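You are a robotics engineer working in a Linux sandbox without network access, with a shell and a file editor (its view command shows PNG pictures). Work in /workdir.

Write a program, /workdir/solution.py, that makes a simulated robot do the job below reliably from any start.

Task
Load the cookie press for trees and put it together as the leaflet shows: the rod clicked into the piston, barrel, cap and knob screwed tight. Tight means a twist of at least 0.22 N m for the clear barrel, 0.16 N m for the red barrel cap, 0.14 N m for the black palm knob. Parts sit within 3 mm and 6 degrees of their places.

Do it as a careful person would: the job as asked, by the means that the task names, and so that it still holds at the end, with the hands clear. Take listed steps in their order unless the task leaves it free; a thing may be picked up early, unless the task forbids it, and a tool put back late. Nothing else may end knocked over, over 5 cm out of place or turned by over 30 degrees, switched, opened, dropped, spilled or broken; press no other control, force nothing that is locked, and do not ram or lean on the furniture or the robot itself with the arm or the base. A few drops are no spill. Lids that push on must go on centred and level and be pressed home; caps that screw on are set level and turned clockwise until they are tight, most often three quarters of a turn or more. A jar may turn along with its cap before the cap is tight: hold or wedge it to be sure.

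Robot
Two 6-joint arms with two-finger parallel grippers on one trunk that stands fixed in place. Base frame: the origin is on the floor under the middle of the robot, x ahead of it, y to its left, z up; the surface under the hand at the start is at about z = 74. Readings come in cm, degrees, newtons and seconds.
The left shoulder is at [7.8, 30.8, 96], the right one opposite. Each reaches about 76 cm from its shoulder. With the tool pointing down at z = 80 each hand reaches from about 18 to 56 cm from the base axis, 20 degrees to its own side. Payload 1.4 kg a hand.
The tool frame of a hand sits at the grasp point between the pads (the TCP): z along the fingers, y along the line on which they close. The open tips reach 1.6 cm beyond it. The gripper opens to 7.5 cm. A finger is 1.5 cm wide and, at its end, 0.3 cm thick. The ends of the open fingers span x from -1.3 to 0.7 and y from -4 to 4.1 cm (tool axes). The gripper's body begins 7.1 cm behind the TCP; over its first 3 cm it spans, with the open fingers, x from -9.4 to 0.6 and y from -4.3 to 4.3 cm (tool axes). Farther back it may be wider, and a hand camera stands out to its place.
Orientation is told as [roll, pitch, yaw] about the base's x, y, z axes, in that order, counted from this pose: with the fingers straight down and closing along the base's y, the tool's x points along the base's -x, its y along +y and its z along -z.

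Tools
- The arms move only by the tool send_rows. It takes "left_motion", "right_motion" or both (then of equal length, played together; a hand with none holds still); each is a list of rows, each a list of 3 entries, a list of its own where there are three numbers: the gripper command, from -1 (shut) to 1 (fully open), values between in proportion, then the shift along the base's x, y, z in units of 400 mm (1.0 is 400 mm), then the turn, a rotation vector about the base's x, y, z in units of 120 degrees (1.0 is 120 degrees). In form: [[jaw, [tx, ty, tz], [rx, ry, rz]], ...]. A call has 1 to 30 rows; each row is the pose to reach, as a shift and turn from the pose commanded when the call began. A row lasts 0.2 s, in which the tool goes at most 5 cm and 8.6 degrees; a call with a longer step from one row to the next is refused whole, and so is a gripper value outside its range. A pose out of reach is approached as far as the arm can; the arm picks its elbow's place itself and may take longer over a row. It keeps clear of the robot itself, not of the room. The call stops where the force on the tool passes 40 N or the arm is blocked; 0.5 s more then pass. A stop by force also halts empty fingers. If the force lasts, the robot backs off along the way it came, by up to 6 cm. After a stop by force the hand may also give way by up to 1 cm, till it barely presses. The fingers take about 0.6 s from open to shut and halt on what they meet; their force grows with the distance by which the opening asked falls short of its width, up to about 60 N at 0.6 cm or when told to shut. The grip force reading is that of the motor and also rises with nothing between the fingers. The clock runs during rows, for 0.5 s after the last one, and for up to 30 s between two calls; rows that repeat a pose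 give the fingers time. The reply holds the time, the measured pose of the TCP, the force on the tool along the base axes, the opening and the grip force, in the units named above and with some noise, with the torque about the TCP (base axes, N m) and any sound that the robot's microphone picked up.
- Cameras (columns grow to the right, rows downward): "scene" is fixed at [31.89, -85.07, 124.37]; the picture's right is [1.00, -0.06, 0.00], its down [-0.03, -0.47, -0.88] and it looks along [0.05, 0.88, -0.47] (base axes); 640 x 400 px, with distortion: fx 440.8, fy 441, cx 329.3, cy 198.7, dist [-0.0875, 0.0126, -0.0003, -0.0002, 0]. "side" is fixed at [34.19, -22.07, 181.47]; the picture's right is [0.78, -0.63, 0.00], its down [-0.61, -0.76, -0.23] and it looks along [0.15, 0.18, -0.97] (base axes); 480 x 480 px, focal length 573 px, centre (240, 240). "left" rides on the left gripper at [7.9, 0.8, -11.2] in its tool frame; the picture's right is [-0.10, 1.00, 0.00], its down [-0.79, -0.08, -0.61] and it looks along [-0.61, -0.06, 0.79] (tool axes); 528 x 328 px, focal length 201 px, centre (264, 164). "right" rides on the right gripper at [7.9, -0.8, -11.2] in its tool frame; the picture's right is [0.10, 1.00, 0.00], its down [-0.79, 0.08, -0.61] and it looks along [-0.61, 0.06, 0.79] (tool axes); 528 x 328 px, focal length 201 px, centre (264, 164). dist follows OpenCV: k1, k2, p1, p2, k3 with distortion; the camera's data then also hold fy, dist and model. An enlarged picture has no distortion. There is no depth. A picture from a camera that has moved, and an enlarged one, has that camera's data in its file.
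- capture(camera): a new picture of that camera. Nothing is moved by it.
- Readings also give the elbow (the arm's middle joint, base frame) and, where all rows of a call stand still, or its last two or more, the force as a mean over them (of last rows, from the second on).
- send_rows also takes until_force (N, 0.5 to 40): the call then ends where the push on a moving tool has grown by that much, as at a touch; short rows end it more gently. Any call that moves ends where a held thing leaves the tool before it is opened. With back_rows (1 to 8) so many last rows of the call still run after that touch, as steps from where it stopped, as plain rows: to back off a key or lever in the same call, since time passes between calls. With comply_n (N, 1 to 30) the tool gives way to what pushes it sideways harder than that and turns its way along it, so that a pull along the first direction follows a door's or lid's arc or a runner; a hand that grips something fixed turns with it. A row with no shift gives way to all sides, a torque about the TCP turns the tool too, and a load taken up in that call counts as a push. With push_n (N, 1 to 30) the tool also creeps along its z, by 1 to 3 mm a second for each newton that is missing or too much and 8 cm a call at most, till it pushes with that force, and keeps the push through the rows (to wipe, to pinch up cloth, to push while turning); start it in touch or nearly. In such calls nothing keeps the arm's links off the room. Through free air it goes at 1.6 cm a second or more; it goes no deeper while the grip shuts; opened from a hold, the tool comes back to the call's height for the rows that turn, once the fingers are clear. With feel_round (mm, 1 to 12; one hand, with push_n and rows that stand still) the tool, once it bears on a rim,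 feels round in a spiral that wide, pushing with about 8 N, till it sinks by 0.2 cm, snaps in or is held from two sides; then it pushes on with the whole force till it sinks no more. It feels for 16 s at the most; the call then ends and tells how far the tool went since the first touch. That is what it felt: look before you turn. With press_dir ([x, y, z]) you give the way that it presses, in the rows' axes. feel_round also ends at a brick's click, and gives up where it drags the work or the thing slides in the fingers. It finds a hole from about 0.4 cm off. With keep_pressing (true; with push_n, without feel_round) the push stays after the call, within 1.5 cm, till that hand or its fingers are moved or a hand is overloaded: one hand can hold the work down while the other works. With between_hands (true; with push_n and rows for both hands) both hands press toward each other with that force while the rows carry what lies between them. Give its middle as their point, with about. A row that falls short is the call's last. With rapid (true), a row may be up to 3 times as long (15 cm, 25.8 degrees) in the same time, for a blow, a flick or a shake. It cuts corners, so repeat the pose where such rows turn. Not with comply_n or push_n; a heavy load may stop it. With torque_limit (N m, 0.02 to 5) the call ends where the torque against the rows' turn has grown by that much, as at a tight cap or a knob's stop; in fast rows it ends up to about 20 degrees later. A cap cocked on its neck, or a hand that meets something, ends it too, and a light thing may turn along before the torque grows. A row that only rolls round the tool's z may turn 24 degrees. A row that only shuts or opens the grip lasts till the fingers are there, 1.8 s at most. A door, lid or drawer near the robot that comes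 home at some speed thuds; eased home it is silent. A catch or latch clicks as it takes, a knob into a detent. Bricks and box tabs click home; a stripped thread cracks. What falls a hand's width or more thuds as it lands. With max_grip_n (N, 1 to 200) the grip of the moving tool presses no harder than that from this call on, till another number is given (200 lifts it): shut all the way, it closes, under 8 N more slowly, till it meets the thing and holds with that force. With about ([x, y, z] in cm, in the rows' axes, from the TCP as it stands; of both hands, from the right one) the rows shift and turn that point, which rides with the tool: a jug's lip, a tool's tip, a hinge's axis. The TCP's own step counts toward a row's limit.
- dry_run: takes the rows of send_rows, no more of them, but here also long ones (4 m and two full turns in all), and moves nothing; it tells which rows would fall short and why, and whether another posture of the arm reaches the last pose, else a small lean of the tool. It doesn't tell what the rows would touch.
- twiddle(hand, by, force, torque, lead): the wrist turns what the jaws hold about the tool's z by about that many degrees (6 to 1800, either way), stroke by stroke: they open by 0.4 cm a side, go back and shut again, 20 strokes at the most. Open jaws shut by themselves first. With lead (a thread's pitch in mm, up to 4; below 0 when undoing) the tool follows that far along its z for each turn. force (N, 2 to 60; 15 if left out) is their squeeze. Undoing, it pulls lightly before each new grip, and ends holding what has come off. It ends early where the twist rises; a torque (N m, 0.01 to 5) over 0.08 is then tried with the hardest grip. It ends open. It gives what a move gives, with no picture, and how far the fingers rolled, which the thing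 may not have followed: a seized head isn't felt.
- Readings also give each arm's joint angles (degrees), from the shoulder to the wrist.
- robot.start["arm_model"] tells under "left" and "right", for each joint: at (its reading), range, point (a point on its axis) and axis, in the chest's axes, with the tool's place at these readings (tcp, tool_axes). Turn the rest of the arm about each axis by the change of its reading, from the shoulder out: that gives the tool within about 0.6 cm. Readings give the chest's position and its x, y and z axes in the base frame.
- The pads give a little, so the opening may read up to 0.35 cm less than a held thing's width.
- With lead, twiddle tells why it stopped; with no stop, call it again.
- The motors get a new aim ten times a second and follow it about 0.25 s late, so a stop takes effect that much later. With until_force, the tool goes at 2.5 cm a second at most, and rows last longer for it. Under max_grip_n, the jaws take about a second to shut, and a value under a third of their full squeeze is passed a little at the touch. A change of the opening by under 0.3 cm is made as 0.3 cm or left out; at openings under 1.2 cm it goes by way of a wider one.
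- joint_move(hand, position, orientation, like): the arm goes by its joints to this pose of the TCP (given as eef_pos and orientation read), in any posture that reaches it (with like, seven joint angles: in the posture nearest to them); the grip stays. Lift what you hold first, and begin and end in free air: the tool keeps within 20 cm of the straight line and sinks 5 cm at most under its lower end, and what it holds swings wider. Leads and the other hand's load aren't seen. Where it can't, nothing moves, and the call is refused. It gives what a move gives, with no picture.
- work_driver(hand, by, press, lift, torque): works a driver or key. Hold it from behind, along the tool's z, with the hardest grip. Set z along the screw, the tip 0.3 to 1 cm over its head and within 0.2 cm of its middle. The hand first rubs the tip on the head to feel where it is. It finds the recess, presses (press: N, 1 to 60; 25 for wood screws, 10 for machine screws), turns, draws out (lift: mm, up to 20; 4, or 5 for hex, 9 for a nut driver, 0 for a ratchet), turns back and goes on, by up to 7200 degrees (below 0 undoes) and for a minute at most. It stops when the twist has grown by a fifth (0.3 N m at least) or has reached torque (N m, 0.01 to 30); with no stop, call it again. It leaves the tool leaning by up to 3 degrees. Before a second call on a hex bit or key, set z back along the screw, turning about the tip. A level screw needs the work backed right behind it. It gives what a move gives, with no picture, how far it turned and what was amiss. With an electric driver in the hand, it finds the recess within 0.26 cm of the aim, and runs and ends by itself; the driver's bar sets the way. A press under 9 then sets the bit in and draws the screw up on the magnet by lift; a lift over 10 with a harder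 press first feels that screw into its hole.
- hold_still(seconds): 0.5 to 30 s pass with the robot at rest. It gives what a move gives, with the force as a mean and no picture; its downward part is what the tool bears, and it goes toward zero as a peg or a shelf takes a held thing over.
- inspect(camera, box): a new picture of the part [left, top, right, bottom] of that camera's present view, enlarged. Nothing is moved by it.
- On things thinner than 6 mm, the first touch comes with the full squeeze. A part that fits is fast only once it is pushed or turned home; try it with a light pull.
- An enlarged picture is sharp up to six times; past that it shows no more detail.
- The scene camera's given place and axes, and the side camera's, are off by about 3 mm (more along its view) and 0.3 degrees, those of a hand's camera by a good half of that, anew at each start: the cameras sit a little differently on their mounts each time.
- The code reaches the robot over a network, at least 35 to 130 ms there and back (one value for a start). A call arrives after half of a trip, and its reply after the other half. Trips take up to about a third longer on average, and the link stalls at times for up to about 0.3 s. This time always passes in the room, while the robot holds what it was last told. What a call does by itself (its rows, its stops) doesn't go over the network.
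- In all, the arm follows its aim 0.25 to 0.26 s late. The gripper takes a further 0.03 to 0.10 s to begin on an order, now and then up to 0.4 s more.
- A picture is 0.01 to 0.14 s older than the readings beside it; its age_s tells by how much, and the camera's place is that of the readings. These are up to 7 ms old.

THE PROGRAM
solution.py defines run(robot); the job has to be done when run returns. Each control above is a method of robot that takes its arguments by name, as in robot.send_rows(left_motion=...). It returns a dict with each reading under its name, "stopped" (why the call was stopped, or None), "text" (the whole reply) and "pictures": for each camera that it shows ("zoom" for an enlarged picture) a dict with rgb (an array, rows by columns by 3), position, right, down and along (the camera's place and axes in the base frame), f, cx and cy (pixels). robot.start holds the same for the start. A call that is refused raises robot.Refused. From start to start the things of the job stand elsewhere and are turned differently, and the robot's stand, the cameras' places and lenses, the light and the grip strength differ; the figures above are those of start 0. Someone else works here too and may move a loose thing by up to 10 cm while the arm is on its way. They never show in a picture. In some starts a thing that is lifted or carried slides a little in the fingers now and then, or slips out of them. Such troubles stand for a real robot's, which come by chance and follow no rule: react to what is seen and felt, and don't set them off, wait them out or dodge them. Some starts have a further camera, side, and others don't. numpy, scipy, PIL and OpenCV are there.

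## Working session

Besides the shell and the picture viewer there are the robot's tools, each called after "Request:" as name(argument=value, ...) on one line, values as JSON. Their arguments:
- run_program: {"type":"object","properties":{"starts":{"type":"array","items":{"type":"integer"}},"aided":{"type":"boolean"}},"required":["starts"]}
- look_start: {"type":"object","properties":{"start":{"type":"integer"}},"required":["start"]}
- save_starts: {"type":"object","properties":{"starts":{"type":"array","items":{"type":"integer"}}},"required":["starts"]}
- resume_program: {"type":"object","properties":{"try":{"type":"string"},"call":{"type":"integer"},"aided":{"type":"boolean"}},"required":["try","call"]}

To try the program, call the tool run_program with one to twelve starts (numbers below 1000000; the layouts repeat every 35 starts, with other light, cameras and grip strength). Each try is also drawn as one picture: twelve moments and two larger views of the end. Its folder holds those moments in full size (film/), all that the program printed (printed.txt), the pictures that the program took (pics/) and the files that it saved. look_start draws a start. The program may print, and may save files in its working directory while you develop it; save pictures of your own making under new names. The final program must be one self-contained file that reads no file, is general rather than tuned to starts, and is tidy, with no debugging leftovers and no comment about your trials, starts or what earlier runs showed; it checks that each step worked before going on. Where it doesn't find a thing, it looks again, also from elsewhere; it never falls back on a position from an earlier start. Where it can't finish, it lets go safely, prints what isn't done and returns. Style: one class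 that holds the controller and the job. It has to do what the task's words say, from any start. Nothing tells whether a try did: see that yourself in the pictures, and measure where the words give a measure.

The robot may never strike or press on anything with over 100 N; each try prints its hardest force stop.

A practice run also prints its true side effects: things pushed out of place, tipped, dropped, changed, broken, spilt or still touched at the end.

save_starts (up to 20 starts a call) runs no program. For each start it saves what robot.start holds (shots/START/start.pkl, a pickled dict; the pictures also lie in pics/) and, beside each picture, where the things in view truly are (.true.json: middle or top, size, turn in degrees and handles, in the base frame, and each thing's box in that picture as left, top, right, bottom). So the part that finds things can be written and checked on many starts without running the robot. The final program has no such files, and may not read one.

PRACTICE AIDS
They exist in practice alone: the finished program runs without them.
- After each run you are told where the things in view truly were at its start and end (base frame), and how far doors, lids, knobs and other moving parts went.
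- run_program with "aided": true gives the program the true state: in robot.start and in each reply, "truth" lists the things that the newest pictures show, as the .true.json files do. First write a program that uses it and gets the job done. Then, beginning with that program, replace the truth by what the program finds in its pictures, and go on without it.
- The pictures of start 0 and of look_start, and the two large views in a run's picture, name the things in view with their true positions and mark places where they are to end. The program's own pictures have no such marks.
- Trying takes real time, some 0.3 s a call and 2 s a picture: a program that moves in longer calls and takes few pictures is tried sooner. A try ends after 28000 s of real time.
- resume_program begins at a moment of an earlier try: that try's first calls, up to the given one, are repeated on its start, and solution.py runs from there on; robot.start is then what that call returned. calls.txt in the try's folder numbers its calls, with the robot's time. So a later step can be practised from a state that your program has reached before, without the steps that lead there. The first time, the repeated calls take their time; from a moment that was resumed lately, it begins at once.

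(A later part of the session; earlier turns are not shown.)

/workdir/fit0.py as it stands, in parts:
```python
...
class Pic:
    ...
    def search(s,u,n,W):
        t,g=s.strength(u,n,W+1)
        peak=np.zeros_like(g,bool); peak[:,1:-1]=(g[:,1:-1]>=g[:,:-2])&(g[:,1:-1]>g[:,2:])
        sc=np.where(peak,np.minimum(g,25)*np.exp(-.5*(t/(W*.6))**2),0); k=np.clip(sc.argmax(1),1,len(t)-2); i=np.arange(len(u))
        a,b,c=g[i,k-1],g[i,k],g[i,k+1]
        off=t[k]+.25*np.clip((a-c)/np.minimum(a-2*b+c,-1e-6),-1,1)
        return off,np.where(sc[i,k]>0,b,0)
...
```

```bash
cd /workdir; grep -n "TROUBLE\|FORGET\|STEP\|slipped" runs/055_start52/log.txt | cut -c1-200 | head -60; cat t32.py; cat src/p2_fit.py | sed -n 1,200p
```

```text
2:STEP 0 look over the table t0 wall 0
67:STEP 1 stand the foot ring up t37 wall 2
94:STEP 2 lay the tree disc into the ring t58 wall 2
154:STEP 3 screw the barrel tight t95 wall 3
177:FORGET barrel lose
179:TROUBLE the barrel has been moved | take:1572 < take:95 < take:10 < fetch:1784 < fetch:126 < insert:1887 < set_on_thread:2180 < screw_on:2227
310:FORGET ring lose
311:TROUBLE the barrel is not where it was | check:1520 < come_round:2074 < screw_on:2239
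326:FORGET barrel lose
362:FORGET barrel lose
363:TROUBLE the barrel slipped out of the left hand | mind_load:1137 < play:1106 < play:121 < follow:1151 < glide:1159 < shift:1162 < lift:1596 < lift:14 < take:1587 < take:95 < take:10 < fetch:1784 <
594:TROUBLE the barrel is nowhere to be seen | find:1451 < in_place:1912 < screw_on:2224
837:TROUBLE the barrel is nowhere to be seen | find:1451 < in_place:1912 < screw_on:2224
1082:TROUBLE the barrel is nowhere to be seen | find:1451 < in_place:1912 < screw_on:2224
1325:TROUBLE the barrel is nowhere to be seen | find:1451 < in_place:1912 < screw_on:2224
1568:TROUBLE the barrel is nowhere to be seen | find:1451 < in_place:1912 < screw_on:2224
1570:STEP 4 clear the hands t920 wall 28
from t9 import *
import re
def tcp(j,hand):
    R=np.array([j['right'],j['down'],j['along']]).T; sg=1 if hand=='right' else -1
    Rm=np.array([[0.10*sg,1,0],[-.79,.08*sg,-.61],[-.61,.06*sg,.79]]).T
    Rt=R@np.linalg.inv(Rm); return np.array(j['position'])-Rt@[7.9,-.8*sg,-11.2],Rt
def cases(run):
    k=int(run.split('start')[1])%35; rod=[t for t in Fake(k).start['truth'] if t['name']=='steel rod'][0]['centre']
    fs=sorted(glob.glob('/workdir/runs/%s/pics/*_zoom.json'%run),key=lambda f:int(f.split('/')[-1].split('_')[0]))
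    J=[json.load(open(f)) for f in fs]; P=[tcp(j,'right') for j in J]
    for i in range(len(fs)//3,len(fs)-9):
        if 86<P[i][0][2]<89 and 83<P[i-1][0][2]<85.6 and np.linalg.norm((P[i][0]-P[i-1][0])[:2])<1.5 and np.linalg.norm((P[i][0]-rod)[:2])<3:
            tilt=np.degrees(np.arccos(-P[i-1][1][2,2]))*np.sign(-P[i-1][1][2,0]); tilt=min((0,15,30,-20,45,60),key=lambda t:abs(t-tilt+1))
            return [(fs[k],J[k],tilt) for k in range(i,i+(30 if '68' in run else 7)) if abs(J[k]['f']/J[i]['f']-1)<.15 and P[k][0][2]<100]
    print(run,'none'); return []
def states(run):
    s=None
    for f,j,tilt in cases(run):
        hand='right'
        if s is None:
            s=world(0); s.overlays=False
            for n in s.parts(): s.frames[n].shape=None
            s.arms[hand].opening=1.1; s.add('rod',hand,gripped(8,.5 if tilt<40 else 1.2,tilt),[.12,.15,.12,2*DEG,2*DEG,2*DEG]); s.arms[hand].held='rod'
        j['rgb']=cv2.imread(f[:-4]+'png')[...,::-1].copy(); view=as_view(j); view.camera='right camera'
        yield s,view,run+' '+f.split('/')[-1][:3]+' t%d'%tilt
if __name__=='__main__':
  slides=np.arange(-3,1.1,.25)
  print(' '*19,*['%4.1f'%x for x in slides])
  ENDS=Record(**{**vars(SHAPES['rod']),'sides':[3]})
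  for run in sys.argv[1:]:
    for s,view,tag in states(run):
        s.loosen('rod',[.04,.02,.04,.005,.013,.005]); ok=s.measure(view,'rod'); out=[]; t=time.time(); (p,R)=s.pose('rod')
        rel=s.relation('rod',view.camera); prior=rel@s.cov@rel.T; prior[:3,:3]+=np.outer(R[:,2],R[:,2])*.1**2
        for sl in slides:
            fit=fit_outline(view,ENDS,(p+sl*R[:,2],R),prior,lambda points: s.hidden(view.pose[0],points,'rod')); out.append(fit.support if fit else 0)
        print(tag,*['%4.0f'%(100*x) for x in out],' best %.2f gain %.2f %.1fs'%(slides[np.argmax(out)],max(out)-out[12],time.time()-t),ok)

# ---------------------------------------------------------------- pictures

# Ranges of hue in degrees, saturation and brightness.
TINTS = {
    "table": ((200, 232), (0.16, 0.7), (0.14, 0.7)),
    "shade": ((203, 235), (0.3, 0.85), (0.03, 0.7)),
    "red": ((-14, 9), (0.55, 1), (0.12, 1)),
    "orange": ((5, 29), (0.62, 1), (0.12, 1)),
    "yellow": ((32, 58), (0.68, 1), (0.45, 1)),
    "wood": ((24, 50), (0.3, 0.8), (0.15, 0.85)),
    "tan": ((28, 60), (0.2, 0.7), (0.25, 1)),
    "green": ((90, 185), (0.25, 1), (0.03, 1)),
    "pink": ((-50, -5), (0.2, 0.62), (0.35, 1)),
    "white": ((-90, 270), (0, 0.22), (0.33, 1)),
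    "black": ((-90, 270), (0, 1), (0, 0.17)),
    "steel": ((-90, 270), (0, 1), (0, 1)),
    "clear": ((150, 228), (0.04, 0.5), (0.2, 1)),
}


def tinted(colours, tint):
    low, high = np.array(TINTS[tint], np.float32).T
    return ((colours >= low) & (colours <= high)).all(-1)


def colours_of(rgb, f):
    """Hue, saturation and brightness, made brighter where the table round about lies in shadow."""
    colours = cv2.cvtColor(cv2.GaussianBlur(rgb.astype(np.float32) / 255, (0, 0), 0.8), cv2.COLOR_RGB2HSV)
    colours[..., 0] = (colours[..., 0] + 90) % 360 - 90
    table, window = tinted(colours, "shade").astype(np.float32), (int(0.14 * f),) * 2
    light, share = (cv2.blur(cv2.blur(image, window), window) for image in (table * colours[..., 2], table))
    colours[..., 2] = np.minimum(colours[..., 2] * np.maximum(0.25 * (share + 0.03) / (light + 0.01), 1), 1)
    return colours


def as_view(picture):
    """A picture freed of distortion, with its colours, and in tones with even noise."""
    rgb, f = np.asarray(picture["rgb"], np.uint8), picture["f"]
    centre = np.array([picture["cx"], picture["cy"]]) - 0.5
    distortion = np.array(picture.get("dist", np.zeros(5)), float)
    if distortion.any():
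        rgb = cv2.undistort(rgb, np.array([[f, 0, centre[0]], [0, f, centre[1]], UP]), distortion)
    axes = np.stack([picture["right"], picture["down"], picture["along"]], 1)
    return Record(rgb=rgb, f=f, centre=centre, size=np.array(rgb.shape[1::-1]), bulge=distortion[0],
                  pose=(np.array(picture["position"], float), turn(turn_vector(axes))), colours=colours_of(rgb, f),
                  tone=cv2.GaussianBlur(16 * np.sqrt(rgb.astype(np.float32) + 8), (0, 0), 0.8))


def project(view, points):
    local = (points - view.pose[0]) @ view.pose[1]
    return view.centre + view.f * local[..., :2] / np.maximum(local[..., 2:], 0.1)


def framed(view, points, border=3):
    pixels = project(view, points)
    return ((pixels > border) & (pixels < view.size - 1 - border)).all(-1)


def window(view, pixels, margin):
    """The edges of the part of the camera's own picture that is to be enlarged to show these pixels."""
    offsets = pixels - view.centre
    pixels = view.centre + offsets * (1 + view.bulge * dot(offsets, offsets)[:, None] / view.f ** 2)
    low, high = pixels.min(0) - margin, pixels.max(0) + margin
    extra = np.maximum(view.size / 6 - (high - low), 0) / 2
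    return [int(round(edge)) for edge in np.r_[np.maximum(low - extra, 0), np.minimum(high + extra, view.size)]]


def sample(image, pixels):
    """An image's values at the pixels, or at its border for those beyond it."""
    column, row = (np.clip(pixels[..., k] + 0.5, 0, image.shape[1 - k] - 1).astype(int) for k in (0, 1))
    return image[row, column]


# ---------------------------------------------------------------- fitting outlines to pictures

def nudged(pose, motion):
    return pose[0] + motion[:3], turn(motion[3:6]) @ pose[1]


def visible_outline(view, shape, pose, hidden, count):
    """About so many outline points in the body's frame, less those that can't be seen."""
    points, tangents = outline(shape, (view.pose[0] - pose[0]) @ pose[1], shape.girth / count)
    world = points @ pose[1].T + pose[0]
    seen = framed(view, world) & ~hidden(world)
    return Record(points=points[seen], tangents=tangents[seen], share=seen.sum() / max(len(seen), 1), tint=shape.tint,
                  inner=0.8 * points[seen] + 0.1 * shape.height * UP)


def edge_model(view, edges, pose):
    """Pixels and normals of outline points, and their motion as the body shifts, turns, swells."""
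    arms = edges.points @ pose[1].T
    local = (arms + pose[0] - view.pose[0]) @ view.pose[1]
    depth, axes = np.maximum(local[:, 2:], 0.1), view.pose[1].T
    slope = (axes[:2] - (local[:, :2] / depth)[..., None] * axes[2]) * (view.f / depth)[..., None]
    outward = unit(edges.points * [1, 1, 0]) @ pose[1].T
    direction = unit(dot(slope, (edges.tangents @ pose[1].T)[:, None]))
    return Record(pixels=view.centre + view.f * local[:, :2] / depth,
                  normals=direction[:, ::-1] * [1, -1],
                  inner=project(view, edges.inner @ pose[1].T + pose[0]),
                  motion=np.concatenate([slope, np.cross(arms[:, None], slope),
                                         slope @ outward[..., None]], 2))


def nearest_edges(view, pixels, normals, reach):
    """Offset along each normal to the likeliest edge, and the contrast of that edge."""
    offsets = np.arange(-reach - 1.5, reach + 1.6, 0.5)
    profile = 0
    for side in (-1.5, 0, 1.5):
        at = (pixels + side * normals[:, ::-1] * [1, -1])[:, None] + offsets[:, None] * normals[:, None]
        profile = profile + cv2.remap(view.tone, at.astype(np.float32), None, cv2.INTER_LINEAR,
                                      borderMode=cv2.BORDER_REPLICATE) / 3
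    slope = np.linalg.norm(profile[:, 2:] - profile[:, :-2], axis=2)
    before, here, after, offsets = slope[:, :-2], slope[:, 1:-1], slope[:, 2:], offsets[2:-2]
    merit = ((here >= before) & (here > after)) * np.minimum(here, 25)
    best = np.arange(len(pixels)), (merit * np.exp(-1.4 * (offsets / reach) ** 2)).argmax(1)
    bend = np.minimum(before[best] - 2 * here[best] + after[best], -1e-6)
    return offsets[best[1]] + 0.25 * np.clip((before[best] - after[best]) / bend, -1, 1), merit[best]


def edge_maps(view, blur):
    """How strongly an edge runs near each second pixel, for eight directions of its normal."""
    gx, gy = (cv2.Sobel(view.tone, cv2.CV_32F, *order) / 8 for order in ((1, 0), (0, 1)))
    xx, xy, yy = (cv2.pyrDown(dot(a, b)) for a, b in ((gx, gx), (gx, gy), (gy, gy)))
    maps = []
    for c, s in heading(np.arange(8) * np.pi / 8)[:, :2].astype(np.float32):
        strength = np.sqrt(np.clip(c * c * xx + 2 * c * s * xy + s * s * yy, 0, 64)) / 8
        maps.append(cv2.GaussianBlur(strength, (0, 0), blur / 2) * max(1, blur / 3))
    return np.pad(maps - 0.8 * np.mean(maps, 0), ((0, 0), (1, 1), (1, 1)))


def likely_motions(view, model, tint, prior):
    """A few distinct small motions under which the outline lies near edges round its tint."""
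    root = np.linalg.cholesky(prior)
    motion = model.motion[..., :6] @ root
    spread = np.sqrt((motion ** 2).sum((1, 2)).mean())
    if spread < 1.5:
        return [np.zeros(6)]
    random = np.random.default_rng(0)
    maps, matches = edge_maps(view, np.clip(spread / 8, 1.2, 6)), tinted(view.colours, tint)
    bins = np.round(np.arctan2(*model.normals.T[::-1]) * 8 / np.pi).astype(int) % 8
    draws = 1.4 * random.standard_normal((2500, 6))
    for scatter in (0.4, 0.2, None):
        moves = np.tensordot(draws, motion, (1, 2))
        at = np.clip(((model.pixels + moves) / 2 + 1.5).astype(int), 0, np.array(maps.shape[:0:-1]) - 1)
        merit = (120 * maps[bins, at[..., 1], at[..., 0]].mean(1)
                 + 20 * sample(matches, model.inner + moves).mean(1) - dot(draws, draws) / 2)
        draws = draws[np.argsort(-merit)]
        if scatter:
            draws = np.repeat(draws[:60], 20, 0) + scatter * random.standard_normal((1200, 6))
    across, chosen = dot(motion.transpose(2, 0, 1), model.normals), []
    while len(draws) and len(chosen) < 3:
        chosen.append(root @ draws[0])
        draws = draws[((draws - draws[0]) @ across).std(1) > 2]
    return chosen + [np.zeros(6)]


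def refine(view, edges, pose, prior, motion):
    """Pulls the outline onto the nearest edges; tells how well it fits and what it measures."""
    firmness = np.diag([0.0] * 6 + [1 / 0.012 ** 2])
    stiffness = firmness + np.pad(np.linalg.inv(prior), (0, 1))
    motion = np.r_[motion, 0]
    for reach in (7, 5, 4, 3, 2.5):
        model = edge_model(view, edges, nudged(pose, motion))
        rows = dot(model.motion.transpose(2, 0, 1), model.normals).T
        start = model.pixels + model.normals * rows[:, 6:] * motion[6]
        offsets, contrast = nearest_edges(view, start, model.normals, reach)
        values = offsets + rows @ motion
        for _ in range(4):
            misses = values - rows @ motion
            weights = np.clip(contrast / 8, 0, 1) / (1 + (4 * misses / reach) ** 2) * 150 / len(rows)
            info, pull = rows.T @ (rows * weights[:, None]), rows.T @ (weights * values)
            motion = np.linalg.solve(info + stiffness, pull)
    support = np.mean(np.clip((contrast - 1.5) / 3, 0, 1) * np.exp(-(misses / 1.2) ** 2))
    info = info + firmness
    return Record(motion=motion[:6], support=support, surprise=motion @ stiffness @ motion,
                  doubt=min(np.sqrt(np.trace(prior[:3, :3])), 3),
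                  match=tinted(sample(view.colours, model.inner), edges.tint).mean(), share=edges.share,
                  info=info[:6, :6] - np.outer(info[6, :6], info[6, :6]) / info[6, 6],
                  pull=pull[:6] - info[6, :6] * pull[6] / info[6, 6])


def fit_outline(view, shape, pose, prior, hidden):
    """The best fit of a body near its expected pose, or None if too little of it is in sight."""
    prior = prior + 1e-7 * np.eye(6)
    few = visible_outline(view, shape, pose, hidden, 200)
    if few.share < 0.3:
        return None
    fits = [refine(view, few, pose, prior, motion)
            for motion in likely_motions(view, edge_model(view, few, pose), shape.tint, prior)]
    motion = max(fits, key=lambda fit: 80 * fit.support + 20 * fit.match - fit.surprise / 2).motion
    p, R = nudged(pose, motion)
    many = visible_outline(view, shape, (p, R), hidden, 600)
    edge_on = not (shape.flat or shape.sides) and abs(R[:, 2] @ unit(p - view.pose[0])) < 0.17
    return None if edge_on or many.share < 0.3 else refine(view, many, pose, prior, motion)


def missed(results):
    """Whether some look should have shown a thing and none did."""
    return False in results and True not in results
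```

```bash
cd /workdir; sed -n 180,198p runs/055_start68/log.txt | cut -c1-220; sed -n 210,217p runs/055_start68/log.txt | cut -c1-220; sed -n 95,125p runs/055_start68/calls.txt | cut -c1-150; grep -n "FITS\b" src/p1_head.py src/p3_space.py; grep -n -A32 "^FITS" src/p*.py | cut -c1-170; grep -n -A12 "^def holds" src/p*.py
```

```text
  @88 left  barrel sup 0.84 sur 3 m1.0 sh1.0 d[0.01 0.02 0.14] r[-0.09  0.21  0.21] barrel c[26.42  1.86 76.57] tilt 90.2 true [26.1, 2.2, 76.6] tilt 90 yaw -133.0 0.04s
  @88 left  knob sup 0.74 sur 4 m0.8 sh1.0 d[ 0.02  0.02 -0.16] r[ 0.15  0.29 -0.12] knob c[56.4  -9.55 75.4 ] tilt 0.2 true [56.0, -9.2, 75.4] tilt 0 yaw 63.0 0.08s
  @88 left  ring sup 0.62 sur 5 m1.0 sh0.8 d[0.1  0.1  0.04] r[-0.01 -0.01  0.05] ring c[32.82 -8.22 75.38] tilt 0.2 true [32.6, -7.9, 75.3] tilt 0 yaw -110.0 0.03s
  @88 left  disc sup 0.34 sur 32 m1.0 sh0.5 REJECT d[-0.06 -0.02  0.32] r[-0.37  0.2  -0.1 ] disc c[32.88 -8.15 75.57] tilt 2.0 true [32.6, -7.9, 75.3] tilt 0 yaw -59.0 0.03s
  @88 left  cap sup 0.77 sur 2 m1.0 sh0.4 d[-0.04  0.01 -0.02] r[ 0.07 -0.   -0.01] cap c[42.76 -2.05 75.05] tilt 0.1 true [42.4, -1.7, 75.0] tilt 0 yaw 150.0 0.05s
  @89 left  barrel sup 0.79 sur 1 m1.0 sh1.0 d[-0.    0.    0.03] r[0.02 0.02 0.04] barrel c[26.4   1.87 76.57] tilt 90.1 true [26.1, 2.2, 76.6] tilt 90 yaw -133.0 0.10s
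  @90 scene barrel sup 0.91 sur 6 m1.0 sh0.6 d[ 0.07 -0.05 -0.02] r[ 0.04 -0.06  0.06] barrel c[26.46  1.85 76.57] tilt 90.1 true [26.1, 2.2, 76.6] tilt 90 yaw -133.0 0.09s
#91 t98 send l n4 j0.88 d[ 0.34  0.15 -4.36]  p [27.83, 4.56, 78.06] F [0.2, 0.1, 1.6] T [0.01, 0.0, 0.03] w 7.06 g 0.0  
  @92 left  barrel sup 0.77 sur 1 m1.0 sh1.0 d[-0.01 -0.04  0.06] r[-0.07  0.01  0.03] barrel c[26.45  1.84 76.57] tilt 90.1 true [26.1, 2.2, 76.6] tilt 90 yaw -133.0 0.09s
#93 t99 send l n4 j0.88 d[ 0.18 -0.21 -1.23]  p [27.99, 4.45, 76.84] F [-0.7, 1.0, 1.6] T [0.05, -0.02, -0.02] w 7.06 g 0.1  
#94 t100 send l n2 j0.88 d[ 0.07 -0.19  0.07]  p [28.04, 4.32, 76.8] F [0.1, -0.7, -0.7] T [0.02, -0.02, 0.0] w 7.06 g 0.1  
#95 t102 send l n2 j-1.00 d[0. 0. 0.] {'max_grip_n': 35} p [28.02, 4.27, 76.77] F [0.1, -1.1, 0.7] T [0.02, -0.05, 0.0] w 5.05 g 33.3  
#96 t104 send l n5 j-1.00 d[ 0.04 -0.    5.04]  p [27.94, 4.39, 81.37] F [0.1, -0.5, -2.1] T [-0.02, -0.03, 0.03] w 5.05 g 32.8  
  @97 left  barrel sup 0.74 sur 1 m0.9 sh0.8 d[-0.08  0.02  0.06] r[-0.35  0.38 -0.16] barrel c[26.28  1.86 81.17] tilt 90.6 true [26.0, 2.3, 81.1] tilt 90 yaw 23.0 0.10s
#98 t109 send l n25 j-1.00 d[  5.17 -12.13   4.73]  p [33.14, -7.55, 86.13] F [-0.1, -0.7, 0.2] T [0.08, 0.06, -0.01] w 5.02 g 29.9  
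  @99 left  barrel sup 0.17 sur 4 m0.5 sh0.8 REJECT d[ 0.   -0.   -0.08] r[-0.05 -0.25  0.  ] barrel c[32.87 -7.95 84.04] tilt 1.7 true [35.7, -11.7, 84.7] tilt 127 yaw 151.0 0.08s
  @100 left  barrel sup 0.36 sur 13 m0.5 sh0.8 REJECT d[ 0.7  -0.98  1.2 ] r[-0.08  0.28  0.02] barrel c[32.81 -7.99 83.98] tilt 1.7 true [35.7, -11.7, 84.6] tilt 127 yaw 151.0 0.09s
TROUBLE the barrel is not seen in the left hand | check_load:1530 < bring:1621 < insert:1888 < set_on_thread:2180 < screw_on:2227
#101 t111 send r n2 j1.00 d[0. 0. 0.]  p [25.98, -37.81, 106.5] F [1.2, 0.1, -0.2] T [-0.01, 0.01, -0.03] w 7.46 g 0.0  
  @102 scene ring sup 0.69 sur 2 m1.0 sh0.9 d[-0.03 -0.01  0.02] r[0.05 0.03 0.  ] ring c[32.83 -8.25 75.41] tilt 0.2 true [32.6, -7.9, 75.3] tilt 0 yaw -110.0 0.03s
FETCH barrel
#103 t113 send l n3 j-1.00 d[ 0.07 -0.19  0.07]  p [33.18, -7.89, 86.07] F [0.1, -0.5, -0.8] T [0.06, 0.03, 0.0] w 5.02 g 30.9  
  @104 left  barrel sup 0.39 sur 7 m0.5 sh0.8 REJECT d[ 0.34 -0.64  0.97] r[ 0.29 -0.32 -0.02] barrel c[32.98 -8.36 83.94] tilt 0.5 true [35.1, -12.5, 84.7] tilt 125 yaw 145.0 0.09s
  @105 left  barrel sup 0.40 sur 3 m0.5 sh0.8 REJECT d[ 0.25 -0.45  1.06] r[ 0.89  0.46 -0.01] barrel c[32.97 -8.33 83.91] tilt 0.5 true [35.1, -12.4, 84.7] tilt 125 yaw 145.0 0.09s
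TROUBLE the barrel is not seen in the left hand | check_load:1530 < bring:1621 < insert:1888 < set_on_thread:2180 < screw_on:2227
#106 t114 send l n2 j-1.00 d[ 0.12 -0.06 -0.33]  p [33.11, -7.92, 85.58] F [-2.2, 2.2, 0.2] T [0.01, -0.02, -0.02] w 5.02 g 30.2  
#107 t115 send r n2 j1.00 d[0. 0. 0.]  p [25.98, -37.81, 106.5] F [0.3, 0.8, 0.5] T [-0.01, 0.04, 0.02] w 7.46 g 0.1  
95 101.9 s send_rows
96 103.5 s send_rows
97 103.6 s inspect
98 109.4 s send_rows
99 109.5 s inspect
100 109.7 s inspect
101 110.7 s send_rows
102 110.8 s capture
103 113.1 s send_rows
104 113.2 s inspect
105 113.3 s inspect
106 114.5 s send_rows
107 115.4 s send_rows
108 115.5 s capture
109 118.2 s send_rows
110 118.2 s inspect
111 118.5 s inspect
112 119.5 s send_rows
113 120.5 s send_rows
114 120.6 s capture
115 122.7 s send_rows
116 122.7 s inspect
117 122.9 s inspect
118 124.0 s send_rows
119 124.1 s capture
120 126.6 s send_rows
121 126.7 s inspect
122 126.9 s inspect
123 128.0 s send_rows
124 128.1 s capture
125 131.6 s send_rows
src/p3_space.py:153:FITS = {
src/p3_space.py:153:FITS = {
src/p3_space.py-154-    "ring": fitting(None, 0, 0, 5.9, 30, holds(1.8, 0.6, 0, 15, 30, -15), holds(2.2, 0.6, 42)),
src/p3_space.py-155-    "disc": fitting("ring", 2.6, 1.2, 5.0, 20, holds(0.15, 1.3, 0) + holds(0.15, 1.1, 15, 30),
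src/p3_space.py-156-                    holds(0.15, 1.0, 42), rim=2.6, two_way=True),
src/p3_space.py-157-    "barrel": fitting("ring", 2.6, 2.1, 5.05, 35, holds(7.5, 0.3, 60, 45, 70),
src/p3_space.py-158-                      holds(7.5, 0.3, -45, -60) + holds(5, 0.3, 90) + holds(2.5, 0.3, 120, 135, -120),
src/p3_space.py-159-                      two_way=True),
src/p3_space.py-160-    "dough": fitting("barrel", 10, 0, 4.1, 3, holds(6.2, 1.6, 0, 15) + holds(6.6, 1, 30, 45, -45),
src/p3_space.py-161-                     holds(3.8, 0.5, 60, 90, -60, -90), rim=10, two_way=True),
src/p3_space.py-162-    "piston": fitting("barrel", 10, 7.6, 1.9, 25, holds(1, 1.6, 0) + holds(1.3, 1.3, 15, 30),
src/p3_space.py-163-                      holds(1.6, 1.1, 42), rim=9.4),
src/p3_space.py-164-    "rod": fitting("piston", 2.2, 0.8, 1.1, 60,
src/p3_space.py-165-                   holds(8, 0.5, 0, 15, 30, -20) + holds(8, 1.2, 45, 60, -60, 75),
src/p3_space.py-166-                   holds(8.5, 1.2, 90, -90) + holds(5.5, 1.2, 90, -90) + holds(2, 1.2, 90, -90)),
src/p3_space.py-167-    "cap": fitting("rod", 11, 1.0, 5.9, 40, holds(0.55, 1.5, -13), holds(0.9, 1.1, 0, 15, 30, 42)),
src/p3_space.py-168-    "collar": fitting("rod", 11, 2.5, 2.1, 20,
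src/p3_space.py-169-                      holds(1.2, 1.4, 0, -15) + holds(1.4, 1.2, 15, 30) + holds(1.2, 1.1, 55, -55),
src/p3_space.py-170-                      holds(1.5, 1, 42), rim=5.4, two_way=True),
src/p3_space.py-171-    "knob": fitting("rod", 11, 10.5, 4.05, 40, holds(1.9, 0.8, 15, 0, 30), holds(1.9, 0.7, 42)),
src/p3_space.py-172-}
src/p3_space.py-173-
src/p3_space.py-174-
src/p3_space.py-175-def thread(base, seat, pitch, turns, hold, twist, steadied, steadying, hoists):
src/p3_space.py-176-    """A part screws down to the seat on its base, and is tight when the wrist feels this twist, in
src/p3_space.py-177-    N m. For that the other hand steadies a part lower down with one of the holds given, for which
src/p3_space.py-178-    the stack is hoisted by one of the pairs of a rise and a pull towards the turning arm."""
src/p3_space.py-179-    return Record(base=base, seat=seat, pitch=pitch, turns=turns, grip=invert(hold), twist=twist,
src/p3_space.py-180-                  steadied=steadied, steadying=steadying, hoists=hoists)
src/p3_space.py-181-
src/p3_space.py-182-
src/p3_space.py-183-BY_THE_RING = "ring", holds(1.4, 0.7, -68, -78), [(rise, pull) for rise in (7.5, 9.5, 12) for pull in (0, 5, 10)]
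src/p3_space.py-184-THREADS = {
src/p3_space.py-185-    "barrel": thread("ring", 1.5, 0.2, 3.1, gripped(9, 0, 0), 0.38, *BY_THE_RING),
src/p3_space.py:120:def holds(height, depth, *tilts):
src/p3_space.py-121-    return [gripped(height, depth, tilt) for tilt in tilts]
src/p3_space.py-122-
src/p3_space.py-123-
src/p3_space.py-124-def spun(pose, grip, angles):
src/p3_space.py-125-    """Tool poses for a grip, given in a part's frame, turned by these angles about its axis."""
src/p3_space.py-126-    spins = pose[1] @ turn(np.outer(angles, UP))
src/p3_space.py-127-    return pose[0] + spins @ grip[0], spins @ grip[1]
src/p3_space.py-128-
src/p3_space.py-129-
src/p3_space.py-130-SPINS = np.arange(-180, 180, 7.5) * DEG
src/p3_space.py-131-
src/p3_space.py-132-
```

```bash
cd /workdir; sed -n 326,366p runs/055_start52/log.txt | cut -c1-210; sed -n 108,121p src/p3_space.py; python - <<E
import cv2,numpy as np
fs=['102_left.png','104_zoom.png','106_zoom.png','112_zoom.png','115_zoom.png','116_zoom.png','118_scene.png','120_zoom.png']
ims=[cv2.resize(cv2.imread('runs/055_start68/pics/'+f),(480,320)) for f in fs]
for im,f in zip(ims,fs): cv2.putText(im,f,(5,15),0,.5,(0,255,255))
cv2.imwrite('/tmp/cs.png',np.vstack([np.hstack(ims[:4]),np.hstack(ims[4:])]))
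E
```

```text
FORGET barrel lose
  @205 left  collar sup 0.92 sur 0 m1.0 sh1.0 d[-0. -0. -0.] r[-0.01 -0.03 -0.  ] collar c[ 41.33 -11.72  75.23] tilt 0.1 true [41.7, -12.0, 75.2] tilt 0 yaw 115.0 0.03s
  @205 left  holder sup 0.94 sur 0 m1.0 sh1.0 d[ 0.01  0.   -0.  ] r[-0.01  0.03  0.03] holder c[ 49.67 -11.8   75.5 ] tilt 0.1 0.03s
  @205 left  piston sup 0.81 sur 1 m0.9 sh1.0 d[ 0.01  0.   -0.01] r[ 0.   -0.04 -0.07] piston c[38.15  5.23 75.1 ] tilt 0.2 true [38.5, 4.9, 75.1] tilt 0 yaw -62.0 0.03s
  @205 left  knob sup 0.70 sur 1 m0.5 sh1.0 d[ 0.   -0.02 -0.01] r[ 0.02 -0.02 -0.01] knob c[33.2  -9.21 75.41] tilt 0.1 true [33.6, -9.5, 75.4] tilt 0 yaw -134.0 0.03s
  @205 left  disc sup 0.68 sur 16 m0.0 sh0.8 REJECT d[ 0.13 -0.14  0.01] r[0.21 0.16 0.48] disc c[28.84 -3.32 75.35] tilt 1.5 true [29.2, -3.7, 75.3] tilt 0 yaw -148.0 0.08s
  @205 left  cap sup 0.82 sur 0 m0.9 sh0.6 d[ 0.01  0.01 -0.01] r[ 0.05 -0.03  0.03] cap c[27.26  5.77 75.06] tilt 0.1 true [27.5, 5.4, 75.0] tilt 0 yaw 48.0 0.07s
  @205 left  ring sup 0.70 sur 1 m1.0 sh0.7 d[ 0.    0.03 -0.01] r[-0.   -0.   -0.01] ring c[28.85 -3.29 75.3 ] tilt 0.1 true [29.2, -3.6, 75.3] tilt 0 yaw 157.0 0.07s
  @205 left  dough sup 0.99 sur 0 m1.0 sh0.4 d[-0.01 -0.   -0.01] r[-0.02 -0.01  0.01] dough c[43.89 20.02 77.79] tilt 0.1 true [44.2, 19.8, 77.8] tilt 0 yaw 131.0 0.02s
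  @205 left  rod sup 0.54 sur 1 m1.0 sh0.4 d[ 0.01  0.01 -0.  ] r[-0.02  0.01  0.05] rod c[ 49.65 -11.79  80.06] tilt 0.1 true [50.0, -12.0, 80.1] tilt 0 yaw -90.0 0.03s
  @206 left  barrel sup 0.71 sur 2 m1.0 sh0.9 d[-0.45 -0.19  0.16] r[-7.22  7.94  0.52] barrel c[29.09 -2.86 81.17] tilt 10.7 true [29.6, -3.2, 81.3] tilt 10 yaw 3.0 0.11s
  @207 scene leaflet sup 0.94 sur 0 m0.9 sh1.0 d[ 0.02  0.01 -0.  ] r[-0.   -0.    0.02] leaflet c[67.71 -6.08 87.34] tilt 59.9 true [70.0, -6.1, 87.3] tilt 0 yaw -85.0 0.03s
  @207 scene collar sup 0.89 sur 1 m1.0 sh1.0 d[-0.03  0.02  0.  ] r[-0.    0.01  0.  ] collar c[ 41.3  -11.71  75.23] tilt 0.1 true [41.7, -12.0, 75.2] tilt 0 yaw 115.0 0.03s
  @207 scene holder sup 0.91 sur 1 m1.0 sh1.0 d[-0.03  0.01 -0.  ] r[ 0.01 -0.   -0.03] holder c[ 49.63 -11.79  75.5 ] tilt 0.1 0.03s
  @207 scene dough sup 0.84 sur 1 m1.0 sh1.0 d[0.06 0.02 0.  ] r[0.   0.01 0.  ] dough c[43.94 20.04 77.8 ] tilt 0.1 true [44.2, 19.8, 77.8] tilt 0 yaw 131.0 0.03s
  @207 scene knob sup 0.76 sur 0 m0.9 sh1.0 d[-0.    0.01  0.  ] r[-0.02  0.01  0.03] knob c[33.18 -9.2  75.41] tilt 0.2 true [33.6, -9.5, 75.4] tilt 0 yaw -134.0 0.03s
  @207 scene piston sup 0.74 sur 1 m0.8 sh1.0 d[0.01 0.02 0.  ] r[-0.01 -0.    0.  ] piston c[38.16  5.26 75.11] tilt 0.2 true [38.5, 4.9, 75.1] tilt 0 yaw -62.0 0.03s
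  @207 scene heart sup 0.93 sur 0 m1.0 sh0.8 d[0.03 0.02 0.  ] r[-0.01 -0.    0.01] heart c[33.87 22.81 76.34] tilt 0.3 true [34.0, 22.5, 76.3] tilt 0 yaw -90.0 0.02s
  @207 scene barrel sup 0.74 sur 7 m1.0 sh0.8 d[ 0.09 -0.    0.03] r[-0.11  0.24  0.22] barrel c[29.18 -2.83 81.18] tilt 10.8 true [29.6, -3.2, 81.3] tilt 10 yaw 3.0 0.03s
  @207 scene cap sup 0.61 sur 0 m0.2 sh0.9 d[ 0.01 -0.01 -0.01] r[ 0. -0. -0.] cap c[27.29  5.78 75.06] tilt 0.1 true [27.5, 5.4, 75.0] tilt 0 yaw 48.0 0.03s
  @207 scene rod sup 0.70 sur 1 m1.0 sh0.8 d[0.03 0.   0.01] r[-0.    0.08  0.11] rod c[ 49.66 -11.77  80.06] tilt 0.2 true [50.0, -12.0, 80.1] tilt 0 yaw -90.0 0.03s
  @207 scene ring sup 0.77 sur 2 m1.0 sh0.6 d[ 0.02 -0.03 -0.01] r[ 0.06  0.01 -0.02] ring c[28.88 -3.3  75.29] tilt 0.1 true [29.2, -3.6, 75.3] tilt 0 yaw 157.0 0.03s
  @207 scene coaster sup 0.81 sur 0 m1.0 sh0.5 d[-0.    0.02  0.  ] r[ 0.03 -0.04  0.11] coaster c[48.74 35.3  74.41] tilt 0.3 true [49.0, 35.0, 74.3] tilt 0 yaw -90.0 0.02s
FETCH barrel
TAKE barrel left merit 11.8 tool z [-0.27 -0.89 -0.36]
#208 t248 send l n2 j0.88 d[0. 0. 0.]  p [28.76, -4.57, 90.32] F [-0.1, 1.1, -0.1] T [0.02, 0.0, -0.01] w 7.11 g 0.2  
#209 t252 send l n17 j0.88 d[ 0.98  1.61 -0.89]  p [29.75, -3.13, 89.79] F [-0.5, 0.4, 1.0] T [0.08, 0.04, 0.02] w 7.11 g 0.1  
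  @210 left  barrel sup 0.76 sur 7 m1.0 sh0.5 d[ 0.23 -0.06 -0.05] r[-0.21 -1.04  0.15] barrel c[29.17 -2.83 81.17] tilt 10.7 true [29.6, -3.2, 81.3] tilt 10 yaw 3.0 0.06s
  @211 left  barrel sup 0.64 sur 20 m1.0 sh0.5 d[ 0.   -0.08  0.09] r[-0.61 -0.29  0.23] barrel c[29.16 -2.84 81.17] tilt 10.8 true [29.6, -3.2, 81.3] tilt 10 yaw 3.0 0.07s
  @212 scene barrel sup 0.65 sur 22 m1.0 sh1.0 REJECT d[0.16 0.02 0.05] r[-0.   -0.57  0.69] barrel c[29.16 -2.84 81.17] tilt 10.8 true [29.6, -3.2, 81.3] tilt 10 yaw 3.0 0.10s
#213 t254 send l n4 j0.88 d[-0.28  0.27 -4.16]  p [29.43, -2.81, 85.4] F [-0.9, 1.0, 1.5] T [0.02, 0.02, 0.0] w 7.11 g 0.2  
  @214 left  barrel sup 0.68 sur 4 m1.0 sh0.8 d[0.18 0.   0.06] r[ 0.06 -0.59  0.14] barrel c[29.16 -2.82 81.18] tilt 10.6 true [29.6, -3.2, 81.3] tilt 10 yaw 3.0 0.09s
#215 t256 send l n4 j0.88 d[-0.04 -0.01 -0.92]  p [29.41, -2.79, 84.49] F [-0.2, 0.5, 1.0] T [0.0, 0.03, -0.03] w 7.11 g 0.0  
#216 t258 send l n2 j-1.00 d[0. 0. 0.] {'max_grip_n': 35} p [29.39, -2.73, 84.39] F [-0.3, 0.3, 0.0] T [-0.02, -0.06, 0.05] w 5.07 g 31.8  
#217 t260 send l n4 j-1.00 d[0.03 0.02 4.99]  p [29.42, -2.75, 89.26] F [-3.4, 1.7, 1.1] T [-0.02, -0.04, 0.02] w 0.0 g 41.9 stopped in row 4 (left hand): the held thing left the tool; the commanded pose is now
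#218 t262 hold r  {'seconds': 1} p [26.55, -38.65, 106.57] F [-0.2, 0.8, 0.5] T [-0.04, 0.01, 0.03] w 7.45 g 0.1  
FORGET barrel lose
TROUBLE the barrel slipped out of the left hand | mind_load:1137 < play:1106 < play:121 < follow:1151 < glide:1159 < shift:1162 < lift:1596 < lift:14 < take:1587 < take:95 < take:10 < fetch:1784 < fetch:126 < i
#219 t263 send r n2 j1.00 d[0. 0. 0.]  p [26.55, -38.65, 106.57] F [0.2, 0.5, 0.7] T [0.02, 0.0, 0.01] w 7.45 g 0.0  
#220 t264 send l n2 j-0.33 d[0. 0. 0.]  p [29.42, -2.76, 89.29] F [-1.1, -0.6, 0.4] T [0.01, 0.02, -0.02] w 2.52 g 0.0  
  @222 right holder sup 0.93 sur 1 m1.0 sh1.0 d[ 0.06 -0.16 -0.  ] r[-0.18 -0.11  0.05] holder c[ 49.63 -11.79  75.5 ] tilt 0.1 0.07s
HOME = (26, 38, 106, 10, 20)
LOOKOUTS = [(27, 26, 100, -10, 0), (36, 24, 106, -15, 30), (36, 10, 104, -20, 16), (42, 36, 100, 10, 12),
            (32, 22, 98, -80, 0)]


def gripped(height, depth, tilt):
    """A part's pose in the tool's frame. Its axis at this height lies so deep beyond the TCP, and
    the tool leans from straight down that axis by the tilt, in degrees, camera side down."""
    R = TOOL_DOWN @ turn([0, tilt * DEG, 0])
    return depth * UP - height * R[:, 2], R


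def holds(height, depth, *tilts):
    return [gripped(height, depth, tilt) for tilt in tilts]
```

View /tmp/cs.png

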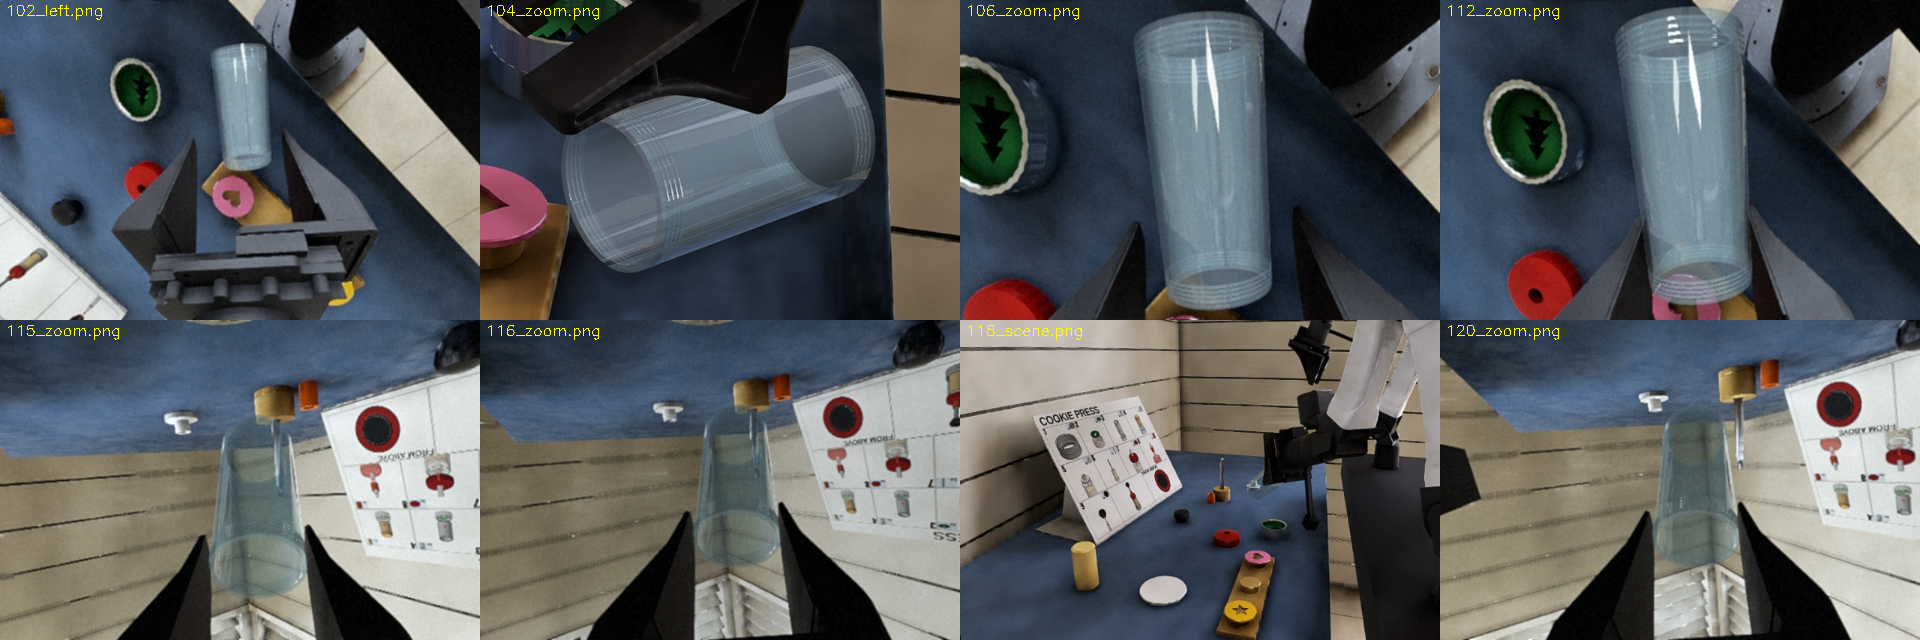

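```bash
cd /workdir; grep -c "is not seen in" runs/0[45]*/log.txt | grep -v ":0"; python - <<'E'
import glob,re,numpy as np
for f in sorted(glob.glob('runs/04[6-9]*/log.txt')+glob.glob('runs/05*/log.txt')):
    L=open(f).read().split('\n'); ring=None; first=True
    for i,l in enumerate(L):
        m=re.search(r' ring c\[([^\]]*)\]',l)
        if m: ring=np.array(m[1].split(),float)
        if l.startswith('SOUNDED'): first=True
        if l.startswith('ENDS') and first:
            first=False
            b=np.array(re.search(r'barrel c\[([^\]]*)\]',l)[1].split(),float); h=float(l.split()[2])
            nxt=[x for x in L[i:i+45] if x.startswith('TROUBLE')]
            print(f[5:17],'h %.2f off %.2f'%(h,np.linalg.norm((b-ring)[:2])),nxt[0][:50] if nxt else '')
E
grep -n -A8 "^def station" src/p3_space.py; grep -n -A6 "^def turned\|^def middle\|^def best" src/p1_head.py src/p3_space.py
```

```text
runs/048_start46/log.txt:4
runs/055_start68/log.txt:16
048_start42/ h 2.00 off 0.06 
048_start43/ h 2.01 off 0.12 
048_start44/ h 2.00 off 0.05 
048_start45/ h 1.50 off 0.09 TROUBLE the barrel is the wrong way up | mind_ends
048_start47/ h 1.43 off 0.03 TROUBLE the barrel is the wrong way up | mind_ends
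048_start48/ h 2.02 off 0.17 
048_start49/ h 2.03 off 0.17 
049_start0/l h 2.48 off 0.09 
049_start22/ h 2.37 off 0.19 
049_start27/ h 1.50 off 0.00 TROUBLE the barrel is the wrong way up | mind_ends
049_start3/l h 2.50 off 0.17 
049_start42/ h 2.00 off 0.07 
049_start45/ h 1.48 off 0.13 TROUBLE the barrel is the wrong way up | mind_ends
049_start46/ h 1.27 off 0.43 TROUBLE the barrel is the wrong way up | mind_ends
049_start47/ h 1.42 off 0.06 TROUBLE the barrel is the wrong way up | mind_ends
051_start0/l h 1.51 off 0.12 TROUBLE the barrel is the wrong way up | mind_ends
051_start0/l h 2.04 off 0.11 
051_start17/ h 2.09 off 0.07 
051_start22/ h 2.07 off 0.08 
051_start29/ h 1.99 off 0.09 
051_start3/l h 1.44 off 0.24 TROUBLE the barrel is the wrong way up | mind_ends
051_start3/l h 1.99 off 0.10 
051_start34/ h 1.53 off 0.21 TROUBLE the barrel is the wrong way up | mind_ends
051_start34/ h 2.01 off 0.04 
051_start46/ h 2.03 off 0.12 
052_start50/ h 1.44 off 0.08 TROUBLE the barrel is the wrong way up | mind_ends
052_start50/ h 2.07 off 0.04 
052_start51/ h 1.52 off 0.13 TROUBLE the barrel is the wrong way up | mind_ends
052_start51/ h 2.05 off 0.11 
052_start52/ h 2.52 off 0.31 
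052_start53/ h 2.31 off 0.24 
052_start54/ h 1.53 off 0.21 TROUBLE the barrel is the wrong way up | mind_ends
052_start54/ h 2.03 off 0.08 
052_start55/ h 1.50 off 0.24 TROUBLE the barrel is the wrong way up | mind_ends
052_start55/ h 2.01 off 0.13 
052_start56/ h 1.48 off 0.05 TROUBLE the barrel is the wrong way up | mind_ends
052_start56/ h 2.00 off 0.04 
052_start57/ h 2.17 off 0.11 
053_start58/ h 2.03 off 0.06 
053_start59/ h 1.42 off 0.07 TROUBLE the barrel is the wrong way up | mind_ends
053_start59/ h 2.05 off 0.17 
053_start60/ h 2.19 off 0.38 
053_start61/ h 1.46 off 0.07 TROUBLE the barrel is the wrong way up | mind_ends
053_start61/ h 2.04 off 0.15 
053_start62/ h 2.09 off 0.16 
053_start63/ h 2.00 off 0.02 
053_start64/ h 2.02 off 0.13 
053_start65/ h 1.53 off 0.04 TROUBLE the barrel is the wrong way up | mind_ends
053_start65/ h 2.05 off 0.08 
055_start52/ h 2.57 off 0.42 TROUBLE the barrel is not where it was | check:152
055_start55/ h 1.59 off 0.26 TROUBLE the barrel is the wrong way up | mind_ends
055_start55/ h 2.17 off 0.20 
055_start57/ h 2.02 off 0.06 
055_start58/ h 2.08 off 0.45 
055_start60/ h 2.00 off 0.16 
055_start62/ h 1.49 off 0.00 TROUBLE the barrel is the wrong way up | mind_ends
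055_start62/ h 2.11 off 0.23 
055_start70/ h 1.48 off 0.12 TROUBLE the barrel is the wrong way up | mind_ends
055_start70/ h 2.04 off 0.17 
102:def station(hand, x, y, z, yaw, tilt):
103-    """A tool pose, given for the left hand with its angles in degrees, and mirrored for the right."""
104-    side = 1 if hand == "left" else -1
105-    return np.array([x, side * y, z], float), turn(side * yaw * DEG * UP) @ turn([0, -tilt * DEG, 0]) @ TOOL_DOWN
106-
107-
108-HOME = (26, 38, 106, 10, 20)
109-LOOKOUTS = [(27, 26, 100, -10, 0), (36, 24, 106, -15, 30), (36, 10, 104, -20, 16), (42, 36, 100, 10, 12),
110-            (32, 22, 98, -80, 0)]
src/p1_head.py:97:def turned(pose, centre, R):
src/p1_head.py-98-    return centre + R @ (pose[0] - centre), R @ pose[1]
src/p1_head.py-99-
src/p1_head.py-100-
src/p1_head.py-101-def lever(arm):
src/p1_head.py-102-    """Maps the small motion (shift, turn) of a frame to that of a point at the end of the arm."""
src/p1_head.py-103-    M = np.eye(6)
--
src/p1_head.py:190:def middle(shape, pose):
src/p1_head.py-191-    return pose[0] + pose[1][:, 2] * shape.height / 2
src/p1_head.py-192-
src/p1_head.py-193-
src/p1_head.py-194-def upended(shape, pose):
src/p1_head.py-195-    """The same body in the same place, with its foot and its top changed over."""
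src/p1_head.py-196-    return pose[0] + pose[1][:, 2] * shape.height, pose[1] * [1, -1, -1]
--
src/p3_space.py:133:def best(plans):
src/p3_space.py-134-    return max((plan for plan in plans if plan.merit > -np.inf), key=lambda plan: plan.merit, default=None)
src/p3_space.py-135-
src/p3_space.py-136-
src/p3_space.py-137-def arcs(free):
src/p3_space.py-138-    """The unbroken runs of free spins that are wide enough for a stroke."""
src/p3_space.py-139-    labels, count = ndimage.label(free)
```

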